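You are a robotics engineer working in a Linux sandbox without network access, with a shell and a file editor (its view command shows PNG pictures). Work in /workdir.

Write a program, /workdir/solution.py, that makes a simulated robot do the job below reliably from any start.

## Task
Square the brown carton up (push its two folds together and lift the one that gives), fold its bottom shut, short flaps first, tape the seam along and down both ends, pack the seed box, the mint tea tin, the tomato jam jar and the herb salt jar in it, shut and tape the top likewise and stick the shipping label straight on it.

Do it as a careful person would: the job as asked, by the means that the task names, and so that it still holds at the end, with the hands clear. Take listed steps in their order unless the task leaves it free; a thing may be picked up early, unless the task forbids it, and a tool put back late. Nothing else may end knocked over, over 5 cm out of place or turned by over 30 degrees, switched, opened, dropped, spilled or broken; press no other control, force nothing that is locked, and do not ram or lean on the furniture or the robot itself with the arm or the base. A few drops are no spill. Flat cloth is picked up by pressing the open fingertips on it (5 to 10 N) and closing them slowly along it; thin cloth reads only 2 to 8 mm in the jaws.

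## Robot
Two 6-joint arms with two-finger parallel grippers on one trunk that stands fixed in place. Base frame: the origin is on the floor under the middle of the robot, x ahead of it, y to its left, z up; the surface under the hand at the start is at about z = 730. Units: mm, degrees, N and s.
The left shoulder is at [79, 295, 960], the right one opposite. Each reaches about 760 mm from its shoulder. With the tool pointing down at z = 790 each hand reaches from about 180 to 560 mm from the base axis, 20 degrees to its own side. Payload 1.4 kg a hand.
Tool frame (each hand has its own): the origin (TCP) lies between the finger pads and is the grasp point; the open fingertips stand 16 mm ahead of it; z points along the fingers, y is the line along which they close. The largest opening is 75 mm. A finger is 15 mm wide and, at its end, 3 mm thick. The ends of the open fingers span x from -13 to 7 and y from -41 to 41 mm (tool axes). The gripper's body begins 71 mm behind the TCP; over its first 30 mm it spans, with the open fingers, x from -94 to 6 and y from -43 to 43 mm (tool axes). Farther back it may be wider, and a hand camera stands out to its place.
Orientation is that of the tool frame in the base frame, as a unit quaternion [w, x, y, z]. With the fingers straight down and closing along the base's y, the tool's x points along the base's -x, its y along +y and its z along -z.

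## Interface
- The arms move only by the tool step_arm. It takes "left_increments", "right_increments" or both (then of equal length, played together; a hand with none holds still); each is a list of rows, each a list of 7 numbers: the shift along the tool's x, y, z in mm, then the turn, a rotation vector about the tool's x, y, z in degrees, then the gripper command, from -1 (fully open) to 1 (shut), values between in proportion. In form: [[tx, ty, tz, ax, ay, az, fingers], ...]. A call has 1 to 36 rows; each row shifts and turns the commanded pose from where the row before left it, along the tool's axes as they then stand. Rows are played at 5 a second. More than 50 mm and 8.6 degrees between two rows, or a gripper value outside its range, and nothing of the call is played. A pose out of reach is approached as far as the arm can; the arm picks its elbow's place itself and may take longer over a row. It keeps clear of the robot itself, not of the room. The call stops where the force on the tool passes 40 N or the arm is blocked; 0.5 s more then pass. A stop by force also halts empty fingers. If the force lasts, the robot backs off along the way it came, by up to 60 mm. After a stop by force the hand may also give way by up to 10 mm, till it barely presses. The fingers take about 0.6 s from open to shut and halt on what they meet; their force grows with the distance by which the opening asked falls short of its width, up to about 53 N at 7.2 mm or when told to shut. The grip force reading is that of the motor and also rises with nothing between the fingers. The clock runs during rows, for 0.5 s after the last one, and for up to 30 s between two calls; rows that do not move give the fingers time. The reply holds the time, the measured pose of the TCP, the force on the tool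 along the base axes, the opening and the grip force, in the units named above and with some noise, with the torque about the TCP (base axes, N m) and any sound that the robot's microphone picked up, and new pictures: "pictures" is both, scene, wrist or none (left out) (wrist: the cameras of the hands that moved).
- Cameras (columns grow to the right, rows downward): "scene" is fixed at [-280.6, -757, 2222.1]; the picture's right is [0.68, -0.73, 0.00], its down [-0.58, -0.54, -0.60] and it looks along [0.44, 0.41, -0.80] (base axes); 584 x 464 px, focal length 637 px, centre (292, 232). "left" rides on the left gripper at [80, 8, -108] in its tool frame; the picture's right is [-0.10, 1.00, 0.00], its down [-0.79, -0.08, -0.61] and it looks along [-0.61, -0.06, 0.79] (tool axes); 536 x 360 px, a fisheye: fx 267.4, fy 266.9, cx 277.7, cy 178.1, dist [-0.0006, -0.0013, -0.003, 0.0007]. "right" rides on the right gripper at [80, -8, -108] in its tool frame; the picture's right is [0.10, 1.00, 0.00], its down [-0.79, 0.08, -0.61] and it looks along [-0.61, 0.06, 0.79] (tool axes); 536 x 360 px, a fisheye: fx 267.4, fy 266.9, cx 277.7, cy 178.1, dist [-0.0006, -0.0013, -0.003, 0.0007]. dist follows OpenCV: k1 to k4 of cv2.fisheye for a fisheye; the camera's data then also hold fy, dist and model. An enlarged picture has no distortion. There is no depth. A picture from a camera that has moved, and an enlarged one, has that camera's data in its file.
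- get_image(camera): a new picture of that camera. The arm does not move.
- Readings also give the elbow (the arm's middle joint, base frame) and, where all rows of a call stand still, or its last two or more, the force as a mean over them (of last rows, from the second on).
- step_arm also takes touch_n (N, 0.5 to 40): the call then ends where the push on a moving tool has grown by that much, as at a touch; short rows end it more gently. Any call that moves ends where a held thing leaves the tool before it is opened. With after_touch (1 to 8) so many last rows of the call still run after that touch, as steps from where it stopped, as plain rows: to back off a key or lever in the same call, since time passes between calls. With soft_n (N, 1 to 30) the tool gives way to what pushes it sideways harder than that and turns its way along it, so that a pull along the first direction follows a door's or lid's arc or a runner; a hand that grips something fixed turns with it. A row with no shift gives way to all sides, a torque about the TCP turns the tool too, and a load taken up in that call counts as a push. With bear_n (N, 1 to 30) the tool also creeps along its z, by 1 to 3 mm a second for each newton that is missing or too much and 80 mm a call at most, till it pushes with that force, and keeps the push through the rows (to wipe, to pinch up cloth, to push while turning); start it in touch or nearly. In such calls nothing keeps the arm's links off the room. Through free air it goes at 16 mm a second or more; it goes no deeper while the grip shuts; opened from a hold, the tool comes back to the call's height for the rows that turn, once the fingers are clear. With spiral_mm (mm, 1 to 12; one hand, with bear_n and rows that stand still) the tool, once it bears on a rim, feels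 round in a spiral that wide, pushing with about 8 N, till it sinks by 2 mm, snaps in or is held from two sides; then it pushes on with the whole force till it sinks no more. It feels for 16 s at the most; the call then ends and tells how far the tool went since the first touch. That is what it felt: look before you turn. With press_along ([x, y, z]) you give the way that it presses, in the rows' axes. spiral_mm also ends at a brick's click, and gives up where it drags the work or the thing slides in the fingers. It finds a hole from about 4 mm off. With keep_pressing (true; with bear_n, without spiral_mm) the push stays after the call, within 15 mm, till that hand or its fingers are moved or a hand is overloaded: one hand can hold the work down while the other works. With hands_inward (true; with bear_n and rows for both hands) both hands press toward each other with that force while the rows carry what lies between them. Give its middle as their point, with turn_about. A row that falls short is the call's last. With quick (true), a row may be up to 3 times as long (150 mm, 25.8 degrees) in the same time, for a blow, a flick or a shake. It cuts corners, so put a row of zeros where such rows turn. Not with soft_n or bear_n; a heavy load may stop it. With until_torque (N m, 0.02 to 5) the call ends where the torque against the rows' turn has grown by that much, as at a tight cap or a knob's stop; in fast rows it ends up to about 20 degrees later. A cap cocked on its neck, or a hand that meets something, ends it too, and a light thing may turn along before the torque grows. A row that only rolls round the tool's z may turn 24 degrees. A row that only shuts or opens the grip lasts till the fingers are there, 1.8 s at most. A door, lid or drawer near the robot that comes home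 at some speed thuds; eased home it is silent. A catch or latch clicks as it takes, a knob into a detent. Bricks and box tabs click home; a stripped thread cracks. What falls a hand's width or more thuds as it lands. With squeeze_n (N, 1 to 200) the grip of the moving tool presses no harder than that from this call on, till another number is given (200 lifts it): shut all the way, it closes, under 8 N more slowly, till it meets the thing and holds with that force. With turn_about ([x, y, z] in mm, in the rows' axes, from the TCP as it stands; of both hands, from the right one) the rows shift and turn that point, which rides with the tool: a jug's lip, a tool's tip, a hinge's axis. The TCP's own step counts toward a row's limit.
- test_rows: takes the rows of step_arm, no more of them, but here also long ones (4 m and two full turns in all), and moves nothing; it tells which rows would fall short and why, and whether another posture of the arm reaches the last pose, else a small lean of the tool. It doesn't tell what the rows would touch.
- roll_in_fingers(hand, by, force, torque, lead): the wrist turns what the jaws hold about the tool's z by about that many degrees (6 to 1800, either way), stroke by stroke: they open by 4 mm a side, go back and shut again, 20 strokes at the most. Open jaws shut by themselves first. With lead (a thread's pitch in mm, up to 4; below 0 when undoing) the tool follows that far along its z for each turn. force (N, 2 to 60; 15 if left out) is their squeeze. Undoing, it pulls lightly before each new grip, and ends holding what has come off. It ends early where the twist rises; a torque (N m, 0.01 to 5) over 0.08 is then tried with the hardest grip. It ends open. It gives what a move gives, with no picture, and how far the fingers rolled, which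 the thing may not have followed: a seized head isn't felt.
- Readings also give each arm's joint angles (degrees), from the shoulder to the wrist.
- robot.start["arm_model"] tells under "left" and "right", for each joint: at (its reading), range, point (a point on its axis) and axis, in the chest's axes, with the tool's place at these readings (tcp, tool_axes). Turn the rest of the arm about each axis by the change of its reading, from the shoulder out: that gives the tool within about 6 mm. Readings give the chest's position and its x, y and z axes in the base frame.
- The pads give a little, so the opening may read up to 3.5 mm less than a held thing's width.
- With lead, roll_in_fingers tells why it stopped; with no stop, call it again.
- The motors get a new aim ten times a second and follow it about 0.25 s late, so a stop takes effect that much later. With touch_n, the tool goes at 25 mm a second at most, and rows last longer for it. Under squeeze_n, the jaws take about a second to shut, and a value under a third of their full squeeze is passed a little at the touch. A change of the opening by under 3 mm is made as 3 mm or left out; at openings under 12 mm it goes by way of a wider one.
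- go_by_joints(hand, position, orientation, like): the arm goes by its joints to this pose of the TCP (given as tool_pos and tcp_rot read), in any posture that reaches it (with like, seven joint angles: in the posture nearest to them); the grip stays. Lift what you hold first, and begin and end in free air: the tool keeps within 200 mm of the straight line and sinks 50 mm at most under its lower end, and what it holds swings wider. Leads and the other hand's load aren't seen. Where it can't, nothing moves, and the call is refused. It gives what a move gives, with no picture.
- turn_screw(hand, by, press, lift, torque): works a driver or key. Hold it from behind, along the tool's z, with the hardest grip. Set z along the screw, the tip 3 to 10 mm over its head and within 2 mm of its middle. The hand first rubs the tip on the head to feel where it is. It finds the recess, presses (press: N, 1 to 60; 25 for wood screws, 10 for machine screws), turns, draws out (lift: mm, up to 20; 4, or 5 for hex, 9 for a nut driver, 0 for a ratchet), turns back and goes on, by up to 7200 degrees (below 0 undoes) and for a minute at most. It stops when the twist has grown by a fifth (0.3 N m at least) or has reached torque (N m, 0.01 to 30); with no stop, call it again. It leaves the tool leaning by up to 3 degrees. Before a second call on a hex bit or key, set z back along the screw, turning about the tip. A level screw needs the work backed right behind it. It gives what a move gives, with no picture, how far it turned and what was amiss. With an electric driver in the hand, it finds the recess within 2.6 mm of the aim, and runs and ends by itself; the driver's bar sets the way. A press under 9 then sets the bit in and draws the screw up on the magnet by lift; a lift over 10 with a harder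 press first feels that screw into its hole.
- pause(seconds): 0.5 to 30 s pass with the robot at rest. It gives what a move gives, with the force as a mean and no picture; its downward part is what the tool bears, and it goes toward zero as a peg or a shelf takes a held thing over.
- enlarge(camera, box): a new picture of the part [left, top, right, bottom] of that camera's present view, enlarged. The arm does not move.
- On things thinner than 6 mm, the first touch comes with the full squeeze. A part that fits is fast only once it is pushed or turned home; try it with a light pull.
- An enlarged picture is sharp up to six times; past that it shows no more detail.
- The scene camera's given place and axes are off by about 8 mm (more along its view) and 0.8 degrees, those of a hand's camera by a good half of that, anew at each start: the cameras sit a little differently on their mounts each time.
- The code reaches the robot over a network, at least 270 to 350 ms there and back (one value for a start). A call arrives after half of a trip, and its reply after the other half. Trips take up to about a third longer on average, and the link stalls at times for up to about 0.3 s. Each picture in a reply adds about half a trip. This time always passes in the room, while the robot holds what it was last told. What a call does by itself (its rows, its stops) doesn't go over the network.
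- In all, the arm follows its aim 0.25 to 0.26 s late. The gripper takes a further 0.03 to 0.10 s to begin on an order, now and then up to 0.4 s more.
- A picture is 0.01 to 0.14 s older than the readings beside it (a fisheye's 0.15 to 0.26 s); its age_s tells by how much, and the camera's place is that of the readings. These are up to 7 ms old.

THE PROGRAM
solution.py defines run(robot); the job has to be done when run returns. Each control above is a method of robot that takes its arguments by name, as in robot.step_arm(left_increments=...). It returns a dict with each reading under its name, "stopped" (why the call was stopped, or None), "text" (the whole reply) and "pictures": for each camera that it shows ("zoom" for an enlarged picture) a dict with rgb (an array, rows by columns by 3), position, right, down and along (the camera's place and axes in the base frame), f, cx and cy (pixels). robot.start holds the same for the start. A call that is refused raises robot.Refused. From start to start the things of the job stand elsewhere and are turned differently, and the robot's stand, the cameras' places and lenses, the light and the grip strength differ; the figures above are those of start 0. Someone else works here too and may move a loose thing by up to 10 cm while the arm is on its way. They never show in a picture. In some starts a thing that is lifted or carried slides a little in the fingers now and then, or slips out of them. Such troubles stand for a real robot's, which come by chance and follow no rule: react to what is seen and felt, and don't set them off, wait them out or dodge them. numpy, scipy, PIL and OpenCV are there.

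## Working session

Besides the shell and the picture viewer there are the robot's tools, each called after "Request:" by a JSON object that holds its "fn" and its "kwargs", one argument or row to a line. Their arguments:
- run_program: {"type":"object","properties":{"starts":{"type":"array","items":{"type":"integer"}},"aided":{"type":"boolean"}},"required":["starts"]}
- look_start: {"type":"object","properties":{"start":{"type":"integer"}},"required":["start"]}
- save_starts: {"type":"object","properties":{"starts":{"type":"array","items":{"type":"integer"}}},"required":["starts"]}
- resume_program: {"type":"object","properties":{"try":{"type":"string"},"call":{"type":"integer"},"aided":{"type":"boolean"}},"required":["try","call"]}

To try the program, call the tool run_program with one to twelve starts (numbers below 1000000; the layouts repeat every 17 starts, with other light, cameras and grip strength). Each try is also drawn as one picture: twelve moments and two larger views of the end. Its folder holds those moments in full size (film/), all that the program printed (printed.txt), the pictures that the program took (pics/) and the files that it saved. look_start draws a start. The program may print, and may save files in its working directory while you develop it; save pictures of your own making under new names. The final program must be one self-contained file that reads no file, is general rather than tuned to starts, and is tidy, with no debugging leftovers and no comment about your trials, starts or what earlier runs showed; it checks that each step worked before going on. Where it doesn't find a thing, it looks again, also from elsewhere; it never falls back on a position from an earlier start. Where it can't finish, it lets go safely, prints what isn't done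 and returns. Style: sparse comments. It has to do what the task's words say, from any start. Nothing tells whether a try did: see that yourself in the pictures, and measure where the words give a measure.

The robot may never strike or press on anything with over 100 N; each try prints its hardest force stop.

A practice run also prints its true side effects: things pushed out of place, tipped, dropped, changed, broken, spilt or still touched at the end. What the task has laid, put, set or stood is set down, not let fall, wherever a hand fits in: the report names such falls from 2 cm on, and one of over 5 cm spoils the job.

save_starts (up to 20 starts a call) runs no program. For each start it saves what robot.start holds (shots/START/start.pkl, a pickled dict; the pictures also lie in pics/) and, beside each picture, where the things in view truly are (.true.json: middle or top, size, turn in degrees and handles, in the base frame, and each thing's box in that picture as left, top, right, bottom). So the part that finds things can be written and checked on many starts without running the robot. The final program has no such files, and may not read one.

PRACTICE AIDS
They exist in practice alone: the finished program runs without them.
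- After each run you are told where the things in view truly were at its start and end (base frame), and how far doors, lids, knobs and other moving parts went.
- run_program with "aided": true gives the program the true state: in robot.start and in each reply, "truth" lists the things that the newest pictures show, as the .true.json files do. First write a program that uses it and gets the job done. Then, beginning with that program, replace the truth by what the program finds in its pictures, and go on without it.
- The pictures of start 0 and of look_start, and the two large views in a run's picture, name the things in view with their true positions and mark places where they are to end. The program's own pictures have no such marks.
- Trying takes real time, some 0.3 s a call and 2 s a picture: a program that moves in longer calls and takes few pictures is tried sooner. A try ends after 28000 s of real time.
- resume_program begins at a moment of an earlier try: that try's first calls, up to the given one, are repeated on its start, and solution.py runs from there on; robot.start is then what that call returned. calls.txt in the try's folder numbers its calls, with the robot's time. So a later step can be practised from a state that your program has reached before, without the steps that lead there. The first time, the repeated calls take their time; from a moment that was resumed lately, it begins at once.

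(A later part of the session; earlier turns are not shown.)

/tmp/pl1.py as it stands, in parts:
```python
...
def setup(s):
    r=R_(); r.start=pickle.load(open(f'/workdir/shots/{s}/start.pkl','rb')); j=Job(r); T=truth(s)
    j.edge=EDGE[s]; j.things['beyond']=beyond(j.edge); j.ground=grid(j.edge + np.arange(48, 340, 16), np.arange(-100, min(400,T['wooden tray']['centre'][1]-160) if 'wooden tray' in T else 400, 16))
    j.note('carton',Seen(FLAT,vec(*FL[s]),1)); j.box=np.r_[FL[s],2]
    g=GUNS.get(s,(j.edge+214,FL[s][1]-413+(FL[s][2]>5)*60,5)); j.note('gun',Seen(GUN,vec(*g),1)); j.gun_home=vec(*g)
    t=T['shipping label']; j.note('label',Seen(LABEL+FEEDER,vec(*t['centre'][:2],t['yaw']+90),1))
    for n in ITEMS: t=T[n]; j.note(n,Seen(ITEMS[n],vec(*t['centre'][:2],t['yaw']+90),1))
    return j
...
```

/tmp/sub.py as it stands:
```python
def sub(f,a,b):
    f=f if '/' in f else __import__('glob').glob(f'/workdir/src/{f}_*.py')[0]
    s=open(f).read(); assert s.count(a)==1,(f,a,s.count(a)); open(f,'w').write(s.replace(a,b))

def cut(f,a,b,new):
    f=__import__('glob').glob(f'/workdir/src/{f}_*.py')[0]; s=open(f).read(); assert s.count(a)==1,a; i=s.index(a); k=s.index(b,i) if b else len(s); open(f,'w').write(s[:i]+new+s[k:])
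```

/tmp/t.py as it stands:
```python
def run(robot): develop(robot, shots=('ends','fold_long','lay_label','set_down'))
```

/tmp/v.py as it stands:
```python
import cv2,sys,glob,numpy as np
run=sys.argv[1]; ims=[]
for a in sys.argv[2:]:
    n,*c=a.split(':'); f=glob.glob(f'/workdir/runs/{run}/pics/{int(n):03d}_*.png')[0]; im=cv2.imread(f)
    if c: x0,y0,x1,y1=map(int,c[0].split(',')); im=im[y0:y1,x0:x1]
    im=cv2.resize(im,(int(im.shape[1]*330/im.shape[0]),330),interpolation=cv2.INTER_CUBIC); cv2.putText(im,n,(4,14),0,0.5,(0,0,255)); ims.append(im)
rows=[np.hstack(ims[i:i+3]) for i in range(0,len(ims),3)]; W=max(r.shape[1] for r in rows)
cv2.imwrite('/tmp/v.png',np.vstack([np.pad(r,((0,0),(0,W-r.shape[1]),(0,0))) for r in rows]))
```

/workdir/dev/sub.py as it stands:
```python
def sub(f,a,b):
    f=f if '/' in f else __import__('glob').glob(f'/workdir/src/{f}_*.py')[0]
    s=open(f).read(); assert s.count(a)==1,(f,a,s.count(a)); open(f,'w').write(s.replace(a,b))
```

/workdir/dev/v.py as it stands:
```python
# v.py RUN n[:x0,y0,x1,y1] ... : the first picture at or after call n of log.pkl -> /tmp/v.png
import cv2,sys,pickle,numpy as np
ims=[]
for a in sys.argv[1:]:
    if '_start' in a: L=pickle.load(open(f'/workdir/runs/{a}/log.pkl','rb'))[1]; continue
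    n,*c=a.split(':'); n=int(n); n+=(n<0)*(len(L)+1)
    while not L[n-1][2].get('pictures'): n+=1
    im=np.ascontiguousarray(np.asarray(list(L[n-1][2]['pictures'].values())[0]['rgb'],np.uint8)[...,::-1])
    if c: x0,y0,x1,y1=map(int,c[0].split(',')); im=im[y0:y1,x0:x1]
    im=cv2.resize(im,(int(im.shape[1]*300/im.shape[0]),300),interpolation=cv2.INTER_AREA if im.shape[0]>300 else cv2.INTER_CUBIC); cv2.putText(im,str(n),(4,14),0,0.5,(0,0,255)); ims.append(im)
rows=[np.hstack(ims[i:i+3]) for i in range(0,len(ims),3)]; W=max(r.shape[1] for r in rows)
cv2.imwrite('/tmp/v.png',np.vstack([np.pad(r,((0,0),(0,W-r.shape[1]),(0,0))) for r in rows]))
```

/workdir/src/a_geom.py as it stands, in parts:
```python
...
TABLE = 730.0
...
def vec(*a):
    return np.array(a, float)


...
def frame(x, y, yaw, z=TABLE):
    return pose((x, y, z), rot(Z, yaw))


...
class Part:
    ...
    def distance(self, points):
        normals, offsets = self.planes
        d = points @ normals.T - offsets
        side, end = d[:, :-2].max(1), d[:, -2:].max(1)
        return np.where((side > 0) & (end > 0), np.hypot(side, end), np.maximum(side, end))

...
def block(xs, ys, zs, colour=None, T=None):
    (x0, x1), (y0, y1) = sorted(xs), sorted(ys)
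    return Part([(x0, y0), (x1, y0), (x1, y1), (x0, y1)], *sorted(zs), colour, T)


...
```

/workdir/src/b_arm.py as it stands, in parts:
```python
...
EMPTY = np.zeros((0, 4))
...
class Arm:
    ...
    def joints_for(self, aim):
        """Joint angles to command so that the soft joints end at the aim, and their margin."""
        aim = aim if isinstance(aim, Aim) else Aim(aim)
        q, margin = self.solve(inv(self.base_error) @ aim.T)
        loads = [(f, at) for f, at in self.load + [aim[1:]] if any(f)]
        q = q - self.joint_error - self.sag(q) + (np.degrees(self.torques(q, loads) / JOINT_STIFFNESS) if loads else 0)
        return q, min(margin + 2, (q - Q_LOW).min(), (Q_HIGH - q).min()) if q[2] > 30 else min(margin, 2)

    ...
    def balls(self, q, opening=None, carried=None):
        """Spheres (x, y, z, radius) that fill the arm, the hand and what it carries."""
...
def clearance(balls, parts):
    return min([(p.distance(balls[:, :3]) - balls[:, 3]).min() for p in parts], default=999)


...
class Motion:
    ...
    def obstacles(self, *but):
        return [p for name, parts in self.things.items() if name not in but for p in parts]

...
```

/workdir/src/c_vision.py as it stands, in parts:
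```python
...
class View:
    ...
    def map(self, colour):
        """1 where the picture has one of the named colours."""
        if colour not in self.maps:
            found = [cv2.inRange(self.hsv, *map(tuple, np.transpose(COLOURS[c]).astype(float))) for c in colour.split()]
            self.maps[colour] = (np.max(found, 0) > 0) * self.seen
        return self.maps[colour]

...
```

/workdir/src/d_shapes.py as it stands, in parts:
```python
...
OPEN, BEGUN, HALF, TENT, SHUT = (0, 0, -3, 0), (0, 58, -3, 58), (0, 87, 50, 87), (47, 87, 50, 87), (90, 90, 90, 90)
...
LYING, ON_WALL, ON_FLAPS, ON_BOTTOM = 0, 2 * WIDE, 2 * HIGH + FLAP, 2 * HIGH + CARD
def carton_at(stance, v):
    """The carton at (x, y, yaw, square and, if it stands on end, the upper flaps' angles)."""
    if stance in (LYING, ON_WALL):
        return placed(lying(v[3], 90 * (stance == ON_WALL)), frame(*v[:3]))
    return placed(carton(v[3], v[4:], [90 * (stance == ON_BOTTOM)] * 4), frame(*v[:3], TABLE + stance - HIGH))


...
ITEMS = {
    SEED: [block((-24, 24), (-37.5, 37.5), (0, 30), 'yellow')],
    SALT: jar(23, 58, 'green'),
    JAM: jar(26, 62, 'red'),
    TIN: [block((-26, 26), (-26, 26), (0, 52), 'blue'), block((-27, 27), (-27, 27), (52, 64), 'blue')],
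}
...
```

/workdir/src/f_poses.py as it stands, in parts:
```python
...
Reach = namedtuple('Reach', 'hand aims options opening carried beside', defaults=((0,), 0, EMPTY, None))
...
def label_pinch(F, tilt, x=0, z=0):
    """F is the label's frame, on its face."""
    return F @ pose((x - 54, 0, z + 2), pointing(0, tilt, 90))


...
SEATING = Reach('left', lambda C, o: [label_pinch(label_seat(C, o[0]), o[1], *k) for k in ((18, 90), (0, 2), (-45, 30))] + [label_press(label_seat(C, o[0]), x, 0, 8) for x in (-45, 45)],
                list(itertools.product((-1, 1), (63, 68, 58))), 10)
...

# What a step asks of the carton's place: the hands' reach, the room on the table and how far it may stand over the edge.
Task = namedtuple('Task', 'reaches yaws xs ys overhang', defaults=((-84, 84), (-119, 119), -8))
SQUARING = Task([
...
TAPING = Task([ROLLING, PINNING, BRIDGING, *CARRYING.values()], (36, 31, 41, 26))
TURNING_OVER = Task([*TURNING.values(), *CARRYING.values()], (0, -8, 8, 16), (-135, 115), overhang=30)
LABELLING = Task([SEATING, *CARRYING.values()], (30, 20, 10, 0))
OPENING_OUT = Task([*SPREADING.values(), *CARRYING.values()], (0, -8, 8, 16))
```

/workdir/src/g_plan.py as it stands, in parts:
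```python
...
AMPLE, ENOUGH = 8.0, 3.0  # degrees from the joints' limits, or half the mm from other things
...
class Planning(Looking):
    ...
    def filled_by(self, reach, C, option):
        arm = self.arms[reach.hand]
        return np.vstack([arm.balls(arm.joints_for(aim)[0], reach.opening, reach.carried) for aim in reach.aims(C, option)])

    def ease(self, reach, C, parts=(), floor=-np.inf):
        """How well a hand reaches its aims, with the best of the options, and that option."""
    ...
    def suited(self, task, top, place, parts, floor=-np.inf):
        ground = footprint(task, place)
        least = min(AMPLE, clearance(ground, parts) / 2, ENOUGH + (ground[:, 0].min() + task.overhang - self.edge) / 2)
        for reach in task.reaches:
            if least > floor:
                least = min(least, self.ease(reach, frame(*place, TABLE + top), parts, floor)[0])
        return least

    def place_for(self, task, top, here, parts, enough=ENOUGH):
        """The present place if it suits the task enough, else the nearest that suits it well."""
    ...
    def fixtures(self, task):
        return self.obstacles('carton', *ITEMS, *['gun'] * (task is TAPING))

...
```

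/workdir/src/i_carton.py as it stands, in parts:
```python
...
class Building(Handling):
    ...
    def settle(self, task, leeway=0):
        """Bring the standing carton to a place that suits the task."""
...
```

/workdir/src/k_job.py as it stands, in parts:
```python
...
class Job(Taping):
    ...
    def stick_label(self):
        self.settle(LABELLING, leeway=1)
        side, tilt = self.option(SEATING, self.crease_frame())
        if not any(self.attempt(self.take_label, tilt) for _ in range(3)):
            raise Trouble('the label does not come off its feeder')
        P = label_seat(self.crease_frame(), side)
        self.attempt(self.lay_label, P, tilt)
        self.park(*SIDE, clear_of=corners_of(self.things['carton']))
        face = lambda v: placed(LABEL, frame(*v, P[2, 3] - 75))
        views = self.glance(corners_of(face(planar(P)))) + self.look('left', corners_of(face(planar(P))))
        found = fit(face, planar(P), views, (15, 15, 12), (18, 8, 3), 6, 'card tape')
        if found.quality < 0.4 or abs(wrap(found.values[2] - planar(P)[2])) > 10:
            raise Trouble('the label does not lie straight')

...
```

View /tmp/v.png

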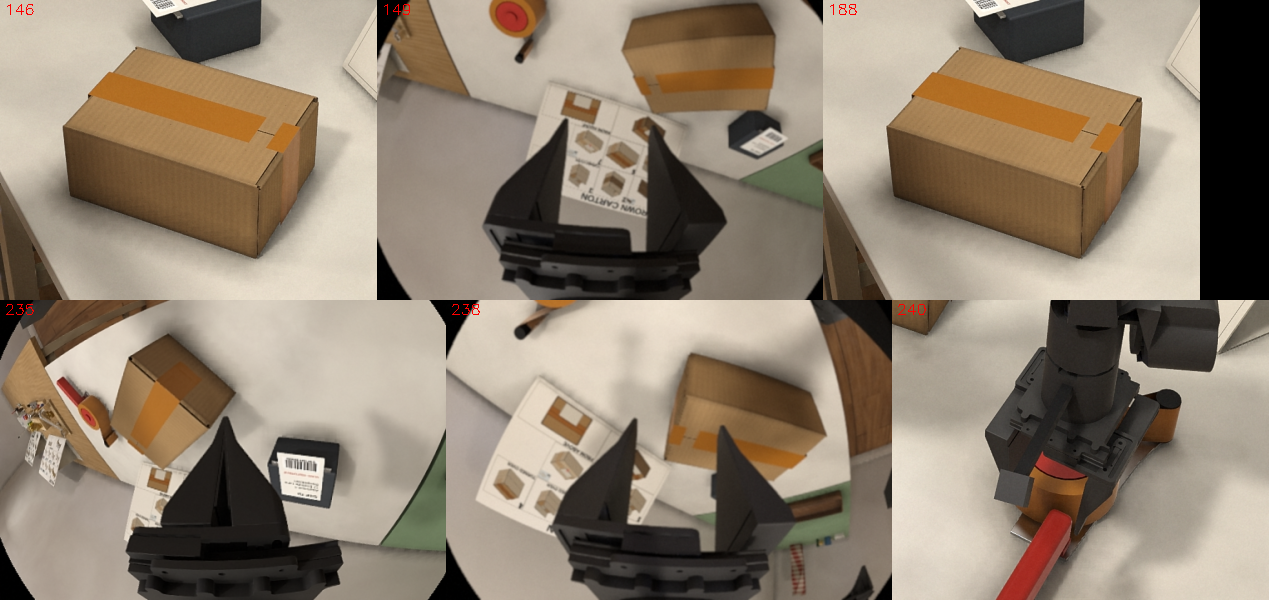

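```bash
cd /workdir; python3 dev/v.py 066_start8 253 257 263 266 268 271 275 279 292 
```

```text
(no output)
```

View /tmp/v.png

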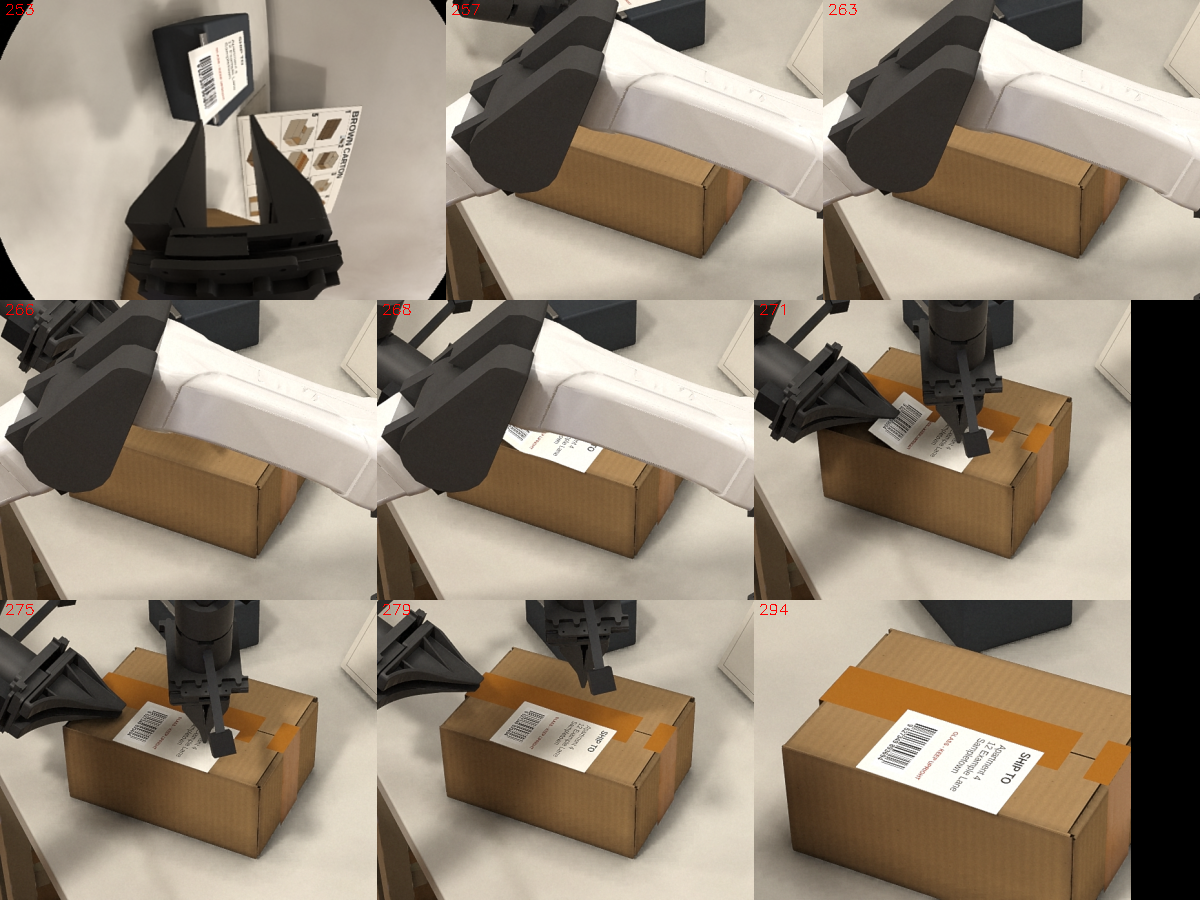

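```bash
cd /workdir; for d in runs/06[0-4]_*; do echo $d $(stat -c '%w' $d | cut -c12-19) $(ls -l --time-style=+%H:%M:%S $d | awk 'NR>1{print $6":"$7}' | sort | sed -n '1p;$p' | tr '\n' ' ') $(tail -1 $d/calls.txt); done; nproc; free -g | head -2
```

```text
runs/060_start10 14:06:35 00:00:00:calls.txt 14:09:46:film 40 87.9 s get_image
runs/060_start13 14:07:24 00:00:00:calls.txt 14:10:44:film 40 99.6 s get_image
runs/060_start15 14:06:34 00:00:00:calls.txt 14:09:38:film 40 81.3 s get_image
runs/060_start2 14:06:35 00:00:00:calls.txt 14:10:00:film 40 95.2 s get_image
runs/060_start4 14:07:23 00:00:00:calls.txt 14:10:39:film 40 98.5 s get_image
runs/060_start6 14:06:35 00:00:00:calls.txt 14:09:51:film 40 92.7 s get_image
runs/061_start15 14:57:46 00:00:00:calls.txt 15:14:45:film 157 506.4 s step_arm
runs/061_start4 14:57:43 00:00:00:calls.txt 15:11:54:film 134 417.9 s step_arm
runs/061_start7 14:57:44 00:00:00:calls.txt 15:09:58:film 116 370.4 s step_arm
runs/062_start15 15:26:48 00:00:00:calls.txt 15:53:43:film 195 649.1 s step_arm
runs/062_start4 15:26:46 00:00:00:calls.txt 15:46:46:film 172 514.0 s step_arm
runs/062_start7 15:26:48 00:00:00:calls.txt 15:56:09:film 222 695.9 s step_arm
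runs/063_start13 16:10:21 00:00:00:calls.txt 16:58:09:film 335 973.3 s step_arm
runs/063_start2 16:10:21 00:00:00:calls.txt 16:51:56:film 290 905.1 s step_arm
runs/063_start4 16:10:16 00:00:00:calls.txt 16:49:12:film 261 836.7 s step_arm
runs/064_start0 17:29:12 00:00:00:calls.txt 18:13:35:film 287 868.2 s step_arm
runs/064_start13 17:29:12 00:00:00:calls.txt 17:44:36:film 121 345.9 s step_arm
runs/064_start8 17:29:13 00:00:00:calls.txt 18:26:09:film 423 1207.6 s step_arm
2
               total        used        free      shared  buff/cache   available
Mem:               3           0           3           0           0           3
```

```bash
cd /workdir; cat > /tmp/b9.py <<'E'
__name__='x'
exec(open('/workdir/dev/pl1.py').read())
I=lambda v:'('+','.join('%.0f'%x for x in np.ravel(v))+')'
for s in (7,10,14,1,16,9):
    j=setup(s); j.top=ON_BOTTOM
    for n in ITEMS: del j.things[n]
    place=j.place_for(TAPING,ON_BOTTOM,vec(410,-210,-8),j.fixtures(TAPING)); j.box=np.r_[place,90,SHUT]; parts=carton_at(ON_BOTTOM,j.box)
    F=frame(*j.known['label'].place,TABLE+75); out=[]
    for tilt in (58,63,68):
      for k in ((-60,60),(-35,5),(0,0)):
        q,m=j.left.joints_for(label_pinch(F,tilt,*k)); B=j.left.balls(q,30); d=np.min([p.distance(B[:,:3])-B[:,3] for p in parts],0); out.append('%.0f[%d]'%(d.min(),d.argmin()-len(B)))
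    print(s,I(place),I(j.known['label'].place),*out,I(B[d.argmin()]),'m%.0f'%m)
E
python3 /tmp/b9.py
```

```text
7 (425,-150,31) (596,52,8) 19[-39] -16[-31] -4[-28] 16[-36] -17[-31] -6[-14] 11[-36] -20[-15] -16[-14] (437,-15,853,31) m41
10 (425,-165,31) (495,28,0) 29[-34] 6[-34] -12[-34] 25[-34] 6[-34] -12[-34] 25[-34] 6[-34] -12[-34] (378,-56,807,11) m39
14 (425,-150,31) (526,102,20) 23[-35] -17[-28] -12[-28] 18[-35] -16[-28] -12[-28] 15[-28] -16[-28] -17[-22] (436,-16,836,16) m29
1 (425,-150,31) (597,36,-24) 44[-34] 17[-34] 4[-28] 44[-34] 17[-34] 4[-28] 44[-34] 16[-47] 4[-28] (440,18,809,16) m30
16 (425,-150,31) (506,190,-14) 174[-47] 153[-47] 128[-47] 177[-47] 155[-47] 130[-47] 180[-47] 157[-47] 132[-47] (390,132,851,11) m2
9 (440,-120,36) (659,65,-8) 30[-28] 9[-28] 21[-13] 23[-28] 7[-14] 16[-13] 16[-28] 4[-14] 8[-12] (447,50,869,31) m38
```

```bash
cd /workdir; cat > /tmp/e5.py <<'E'
exec(open('/tmp/sub.py').read())
sub('f','''# What a step asks of the carton's place: the hands' reach, the room on the table and how far it may stand over the edge.
Task = namedtuple('Task', 'reaches yaws xs ys overhang', defaults=((-84, 84), (-119, 119), -8))''','''# What a step asks of the carton's place: the hands' reach, the room on the table, how far it may stand over the edge
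# and spheres that it has to leave free.
Task = namedtuple('Task', 'reaches yaws xs ys overhang free', defaults=((-84, 84), (-119, 119), -8, EMPTY))''')
sub('b','''balls[:, 3]).min() for p in parts]''','''balls[:, 3]).min(initial=999) for p in parts]''')
sub('g','''        least = min(AMPLE, clearance(ground, parts) / 2, ENOUGH + (ground[:, 0].min() + task.overhang - self.edge) / 2)''',
'''        least = min(AMPLE, clearance(ground, parts) / 2, ENOUGH + (ground[:, 0].min() + task.overhang - self.edge) / 2,
                    clearance(task.free, [block(task.xs, task.ys, (0, top), T=frame(*place))]) / 2 - 3)''')
sub('k','''        self.settle(LABELLING, leeway=1)
''','''        F = frame(*self.known['label'].place, TABLE + 75)
        taking = Reach('left', lambda F, tilt: [label_pinch(F, tilt, -35, 5), label_pinch(F, tilt)], opening=30)
        self.settle(LABELLING._replace(free=self.filled_by(taking, F, 63)), leeway=1)
''')
sub('f','''(30, 20, 10, 0))''','''(30, 20, 10, 0, 40))''')
E
python3 /tmp/e5.py; cat > /tmp/b9.py <<'E'
__name__='x'
exec(open('/workdir/dev/pl1.py').read())
I=lambda v:'('+','.join('%.0f'%x for x in np.ravel(v))+')'
for s in map(int,sys.argv[1:]):
    j=setup(s); j.top=ON_BOTTOM
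    for n in ITEMS: del j.things[n]
    place=j.place_for(TAPING,ON_BOTTOM,vec(410,-210,-8),j.fixtures(TAPING))
    F = frame(*j.known['label'].place, TABLE + 75)
    taking = Reach('left', lambda F, tilt: [label_pinch(F, tilt, -35, 5), label_pinch(F, tilt)], opening=30)
    task=LABELLING._replace(free=j.filled_by(taking, F, 63)); t=time.time(); P=j.obstacles('carton')
    g=j.place_for(task,ON_BOTTOM,place,P,2)
    print(s,I(place),I(g),'%.1f'%j.suited(task,ON_BOTTOM,g,P),j.ease(SEATING,frame(*g,TABLE+ON_BOTTOM),P)[1],'take',[round(j.ease(taking._replace(options=[k]),F)[0]) for k in (58,63,68)],'t%.0f'%(time.time()-t))
E
(python3 /tmp/b9.py 0 1 2 3 4 5 6 7 8 & python3 /tmp/b9.py 9 10 11 12 13 14 15 16; wait) | sort -n
```

```text
0 (425,-150,31) (425,-150,31) 8.0 (-1, 63) take [8, 8, 8] t0
1 (425,-150,31) (410,-180,30) 8.0 (-1, 63) take [8, 8, 8] t0
2 (500,-105,41) (500,-105,41) 8.0 (-1, 63) take [8, 8, 8] t0
3 (425,-150,31) (425,-150,31) 8.0 (-1, 63) take [8, 5, -4] t0
4 (425,-150,31) (425,-150,31) 8.0 (-1, 63) take [8, 8, 8] t0
5 (500,-105,41) (500,-105,41) 8.0 (-1, 63) take [8, 8, 8] t0
6 (500,-105,41) (500,-105,41) 8.0 (-1, 63) take [8, 8, 8] t0
7 (425,-150,31) (425,-225,10) 8.0 (-1, 63) take [8, 8, 8] t1
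8 (425,-150,31) (425,-150,31) 7.4 (-1, 63) take [8, 8, 8] t0
9 (440,-120,36) (440,-135,40) 8.0 (-1, 63) take [8, 8, 8] t0
10 (425,-165,31) (455,-195,30) 8.0 (-1, 63) take [8, 8, 8] t0
11 (500,-105,41) (500,-105,41) 8.0 (-1, 63) take [8, 8, 8] t0
12 (440,-120,36) (440,-120,36) 8.0 (-1, 63) take [8, 8, 8] t0
13 (410,-165,31) (410,-165,31) 6.5 (-1, 63) take [8, 8, 4] t0
14 (425,-150,31) (455,-180,20) 8.0 (-1, 63) take [8, 8, 8] t0
15 (425,-150,31) (425,-150,31) 8.0 (-1, 63) take [8, 8, 8] t0
16 (425,-150,31) (425,-150,31) 8.0 (-1, 63) take [8, 5, -6] t0
```

```bash
cd /workdir && cat dev/build.sh && cat /tmp/t.py && sh dev/build.sh /tmp/t.py && wc -l solution.py src/* && python3 -c "import ast;ast.parse(open('solution.py').read())" && tail -5 solution.py
```

```text
# build.sh [extra.py]: development build; 'final' builds the clean program
cd /workdir
if [ "$1" = final ]; then cat src/*.py > solution.py; else cat src/*.py dev/wrap.py $1 > solution.py; fi
python3 -m pyflakes solution.py 2>/dev/null | grep -v "redefinition\|imported but" ; python3 -c "import ast;ast.parse(open('solution.py').read())"
def run(robot): develop(robot, shots=('ends',))
  2266 solution.py
   169 src/a_geom.py
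   287 src/b_arm.py
   283 src/c_vision.py
    78 src/d_shapes.py
   213 src/e_look.py
   178 src/f_poses.py
   117 src/g_plan.py
   238 src/h_items.py
   261 src/i_carton.py
   215 src/j_tape.py
   102 src/k_job.py
  4407 total
    for _, _, r in L:
        for p in (r.get('pictures') or {}).values():
            if isinstance(p['rgb'], bytes): p['rgb'] = cv2.imdecode(np.frombuffer(p['rgb'], np.uint8), 1)
    return L
def run(robot): develop(robot, shots=('ends',))
```

```bash
cd /workdir; ls; ls runs 2>/dev/null | tail -5; tail -3 /tmp/mon.txt
```

```text
dev
pics
runs
shots
solution.py
src
start0
064_start0
064_start13
064_start8
065_start13
066_start8
20:27 384 1.52
```

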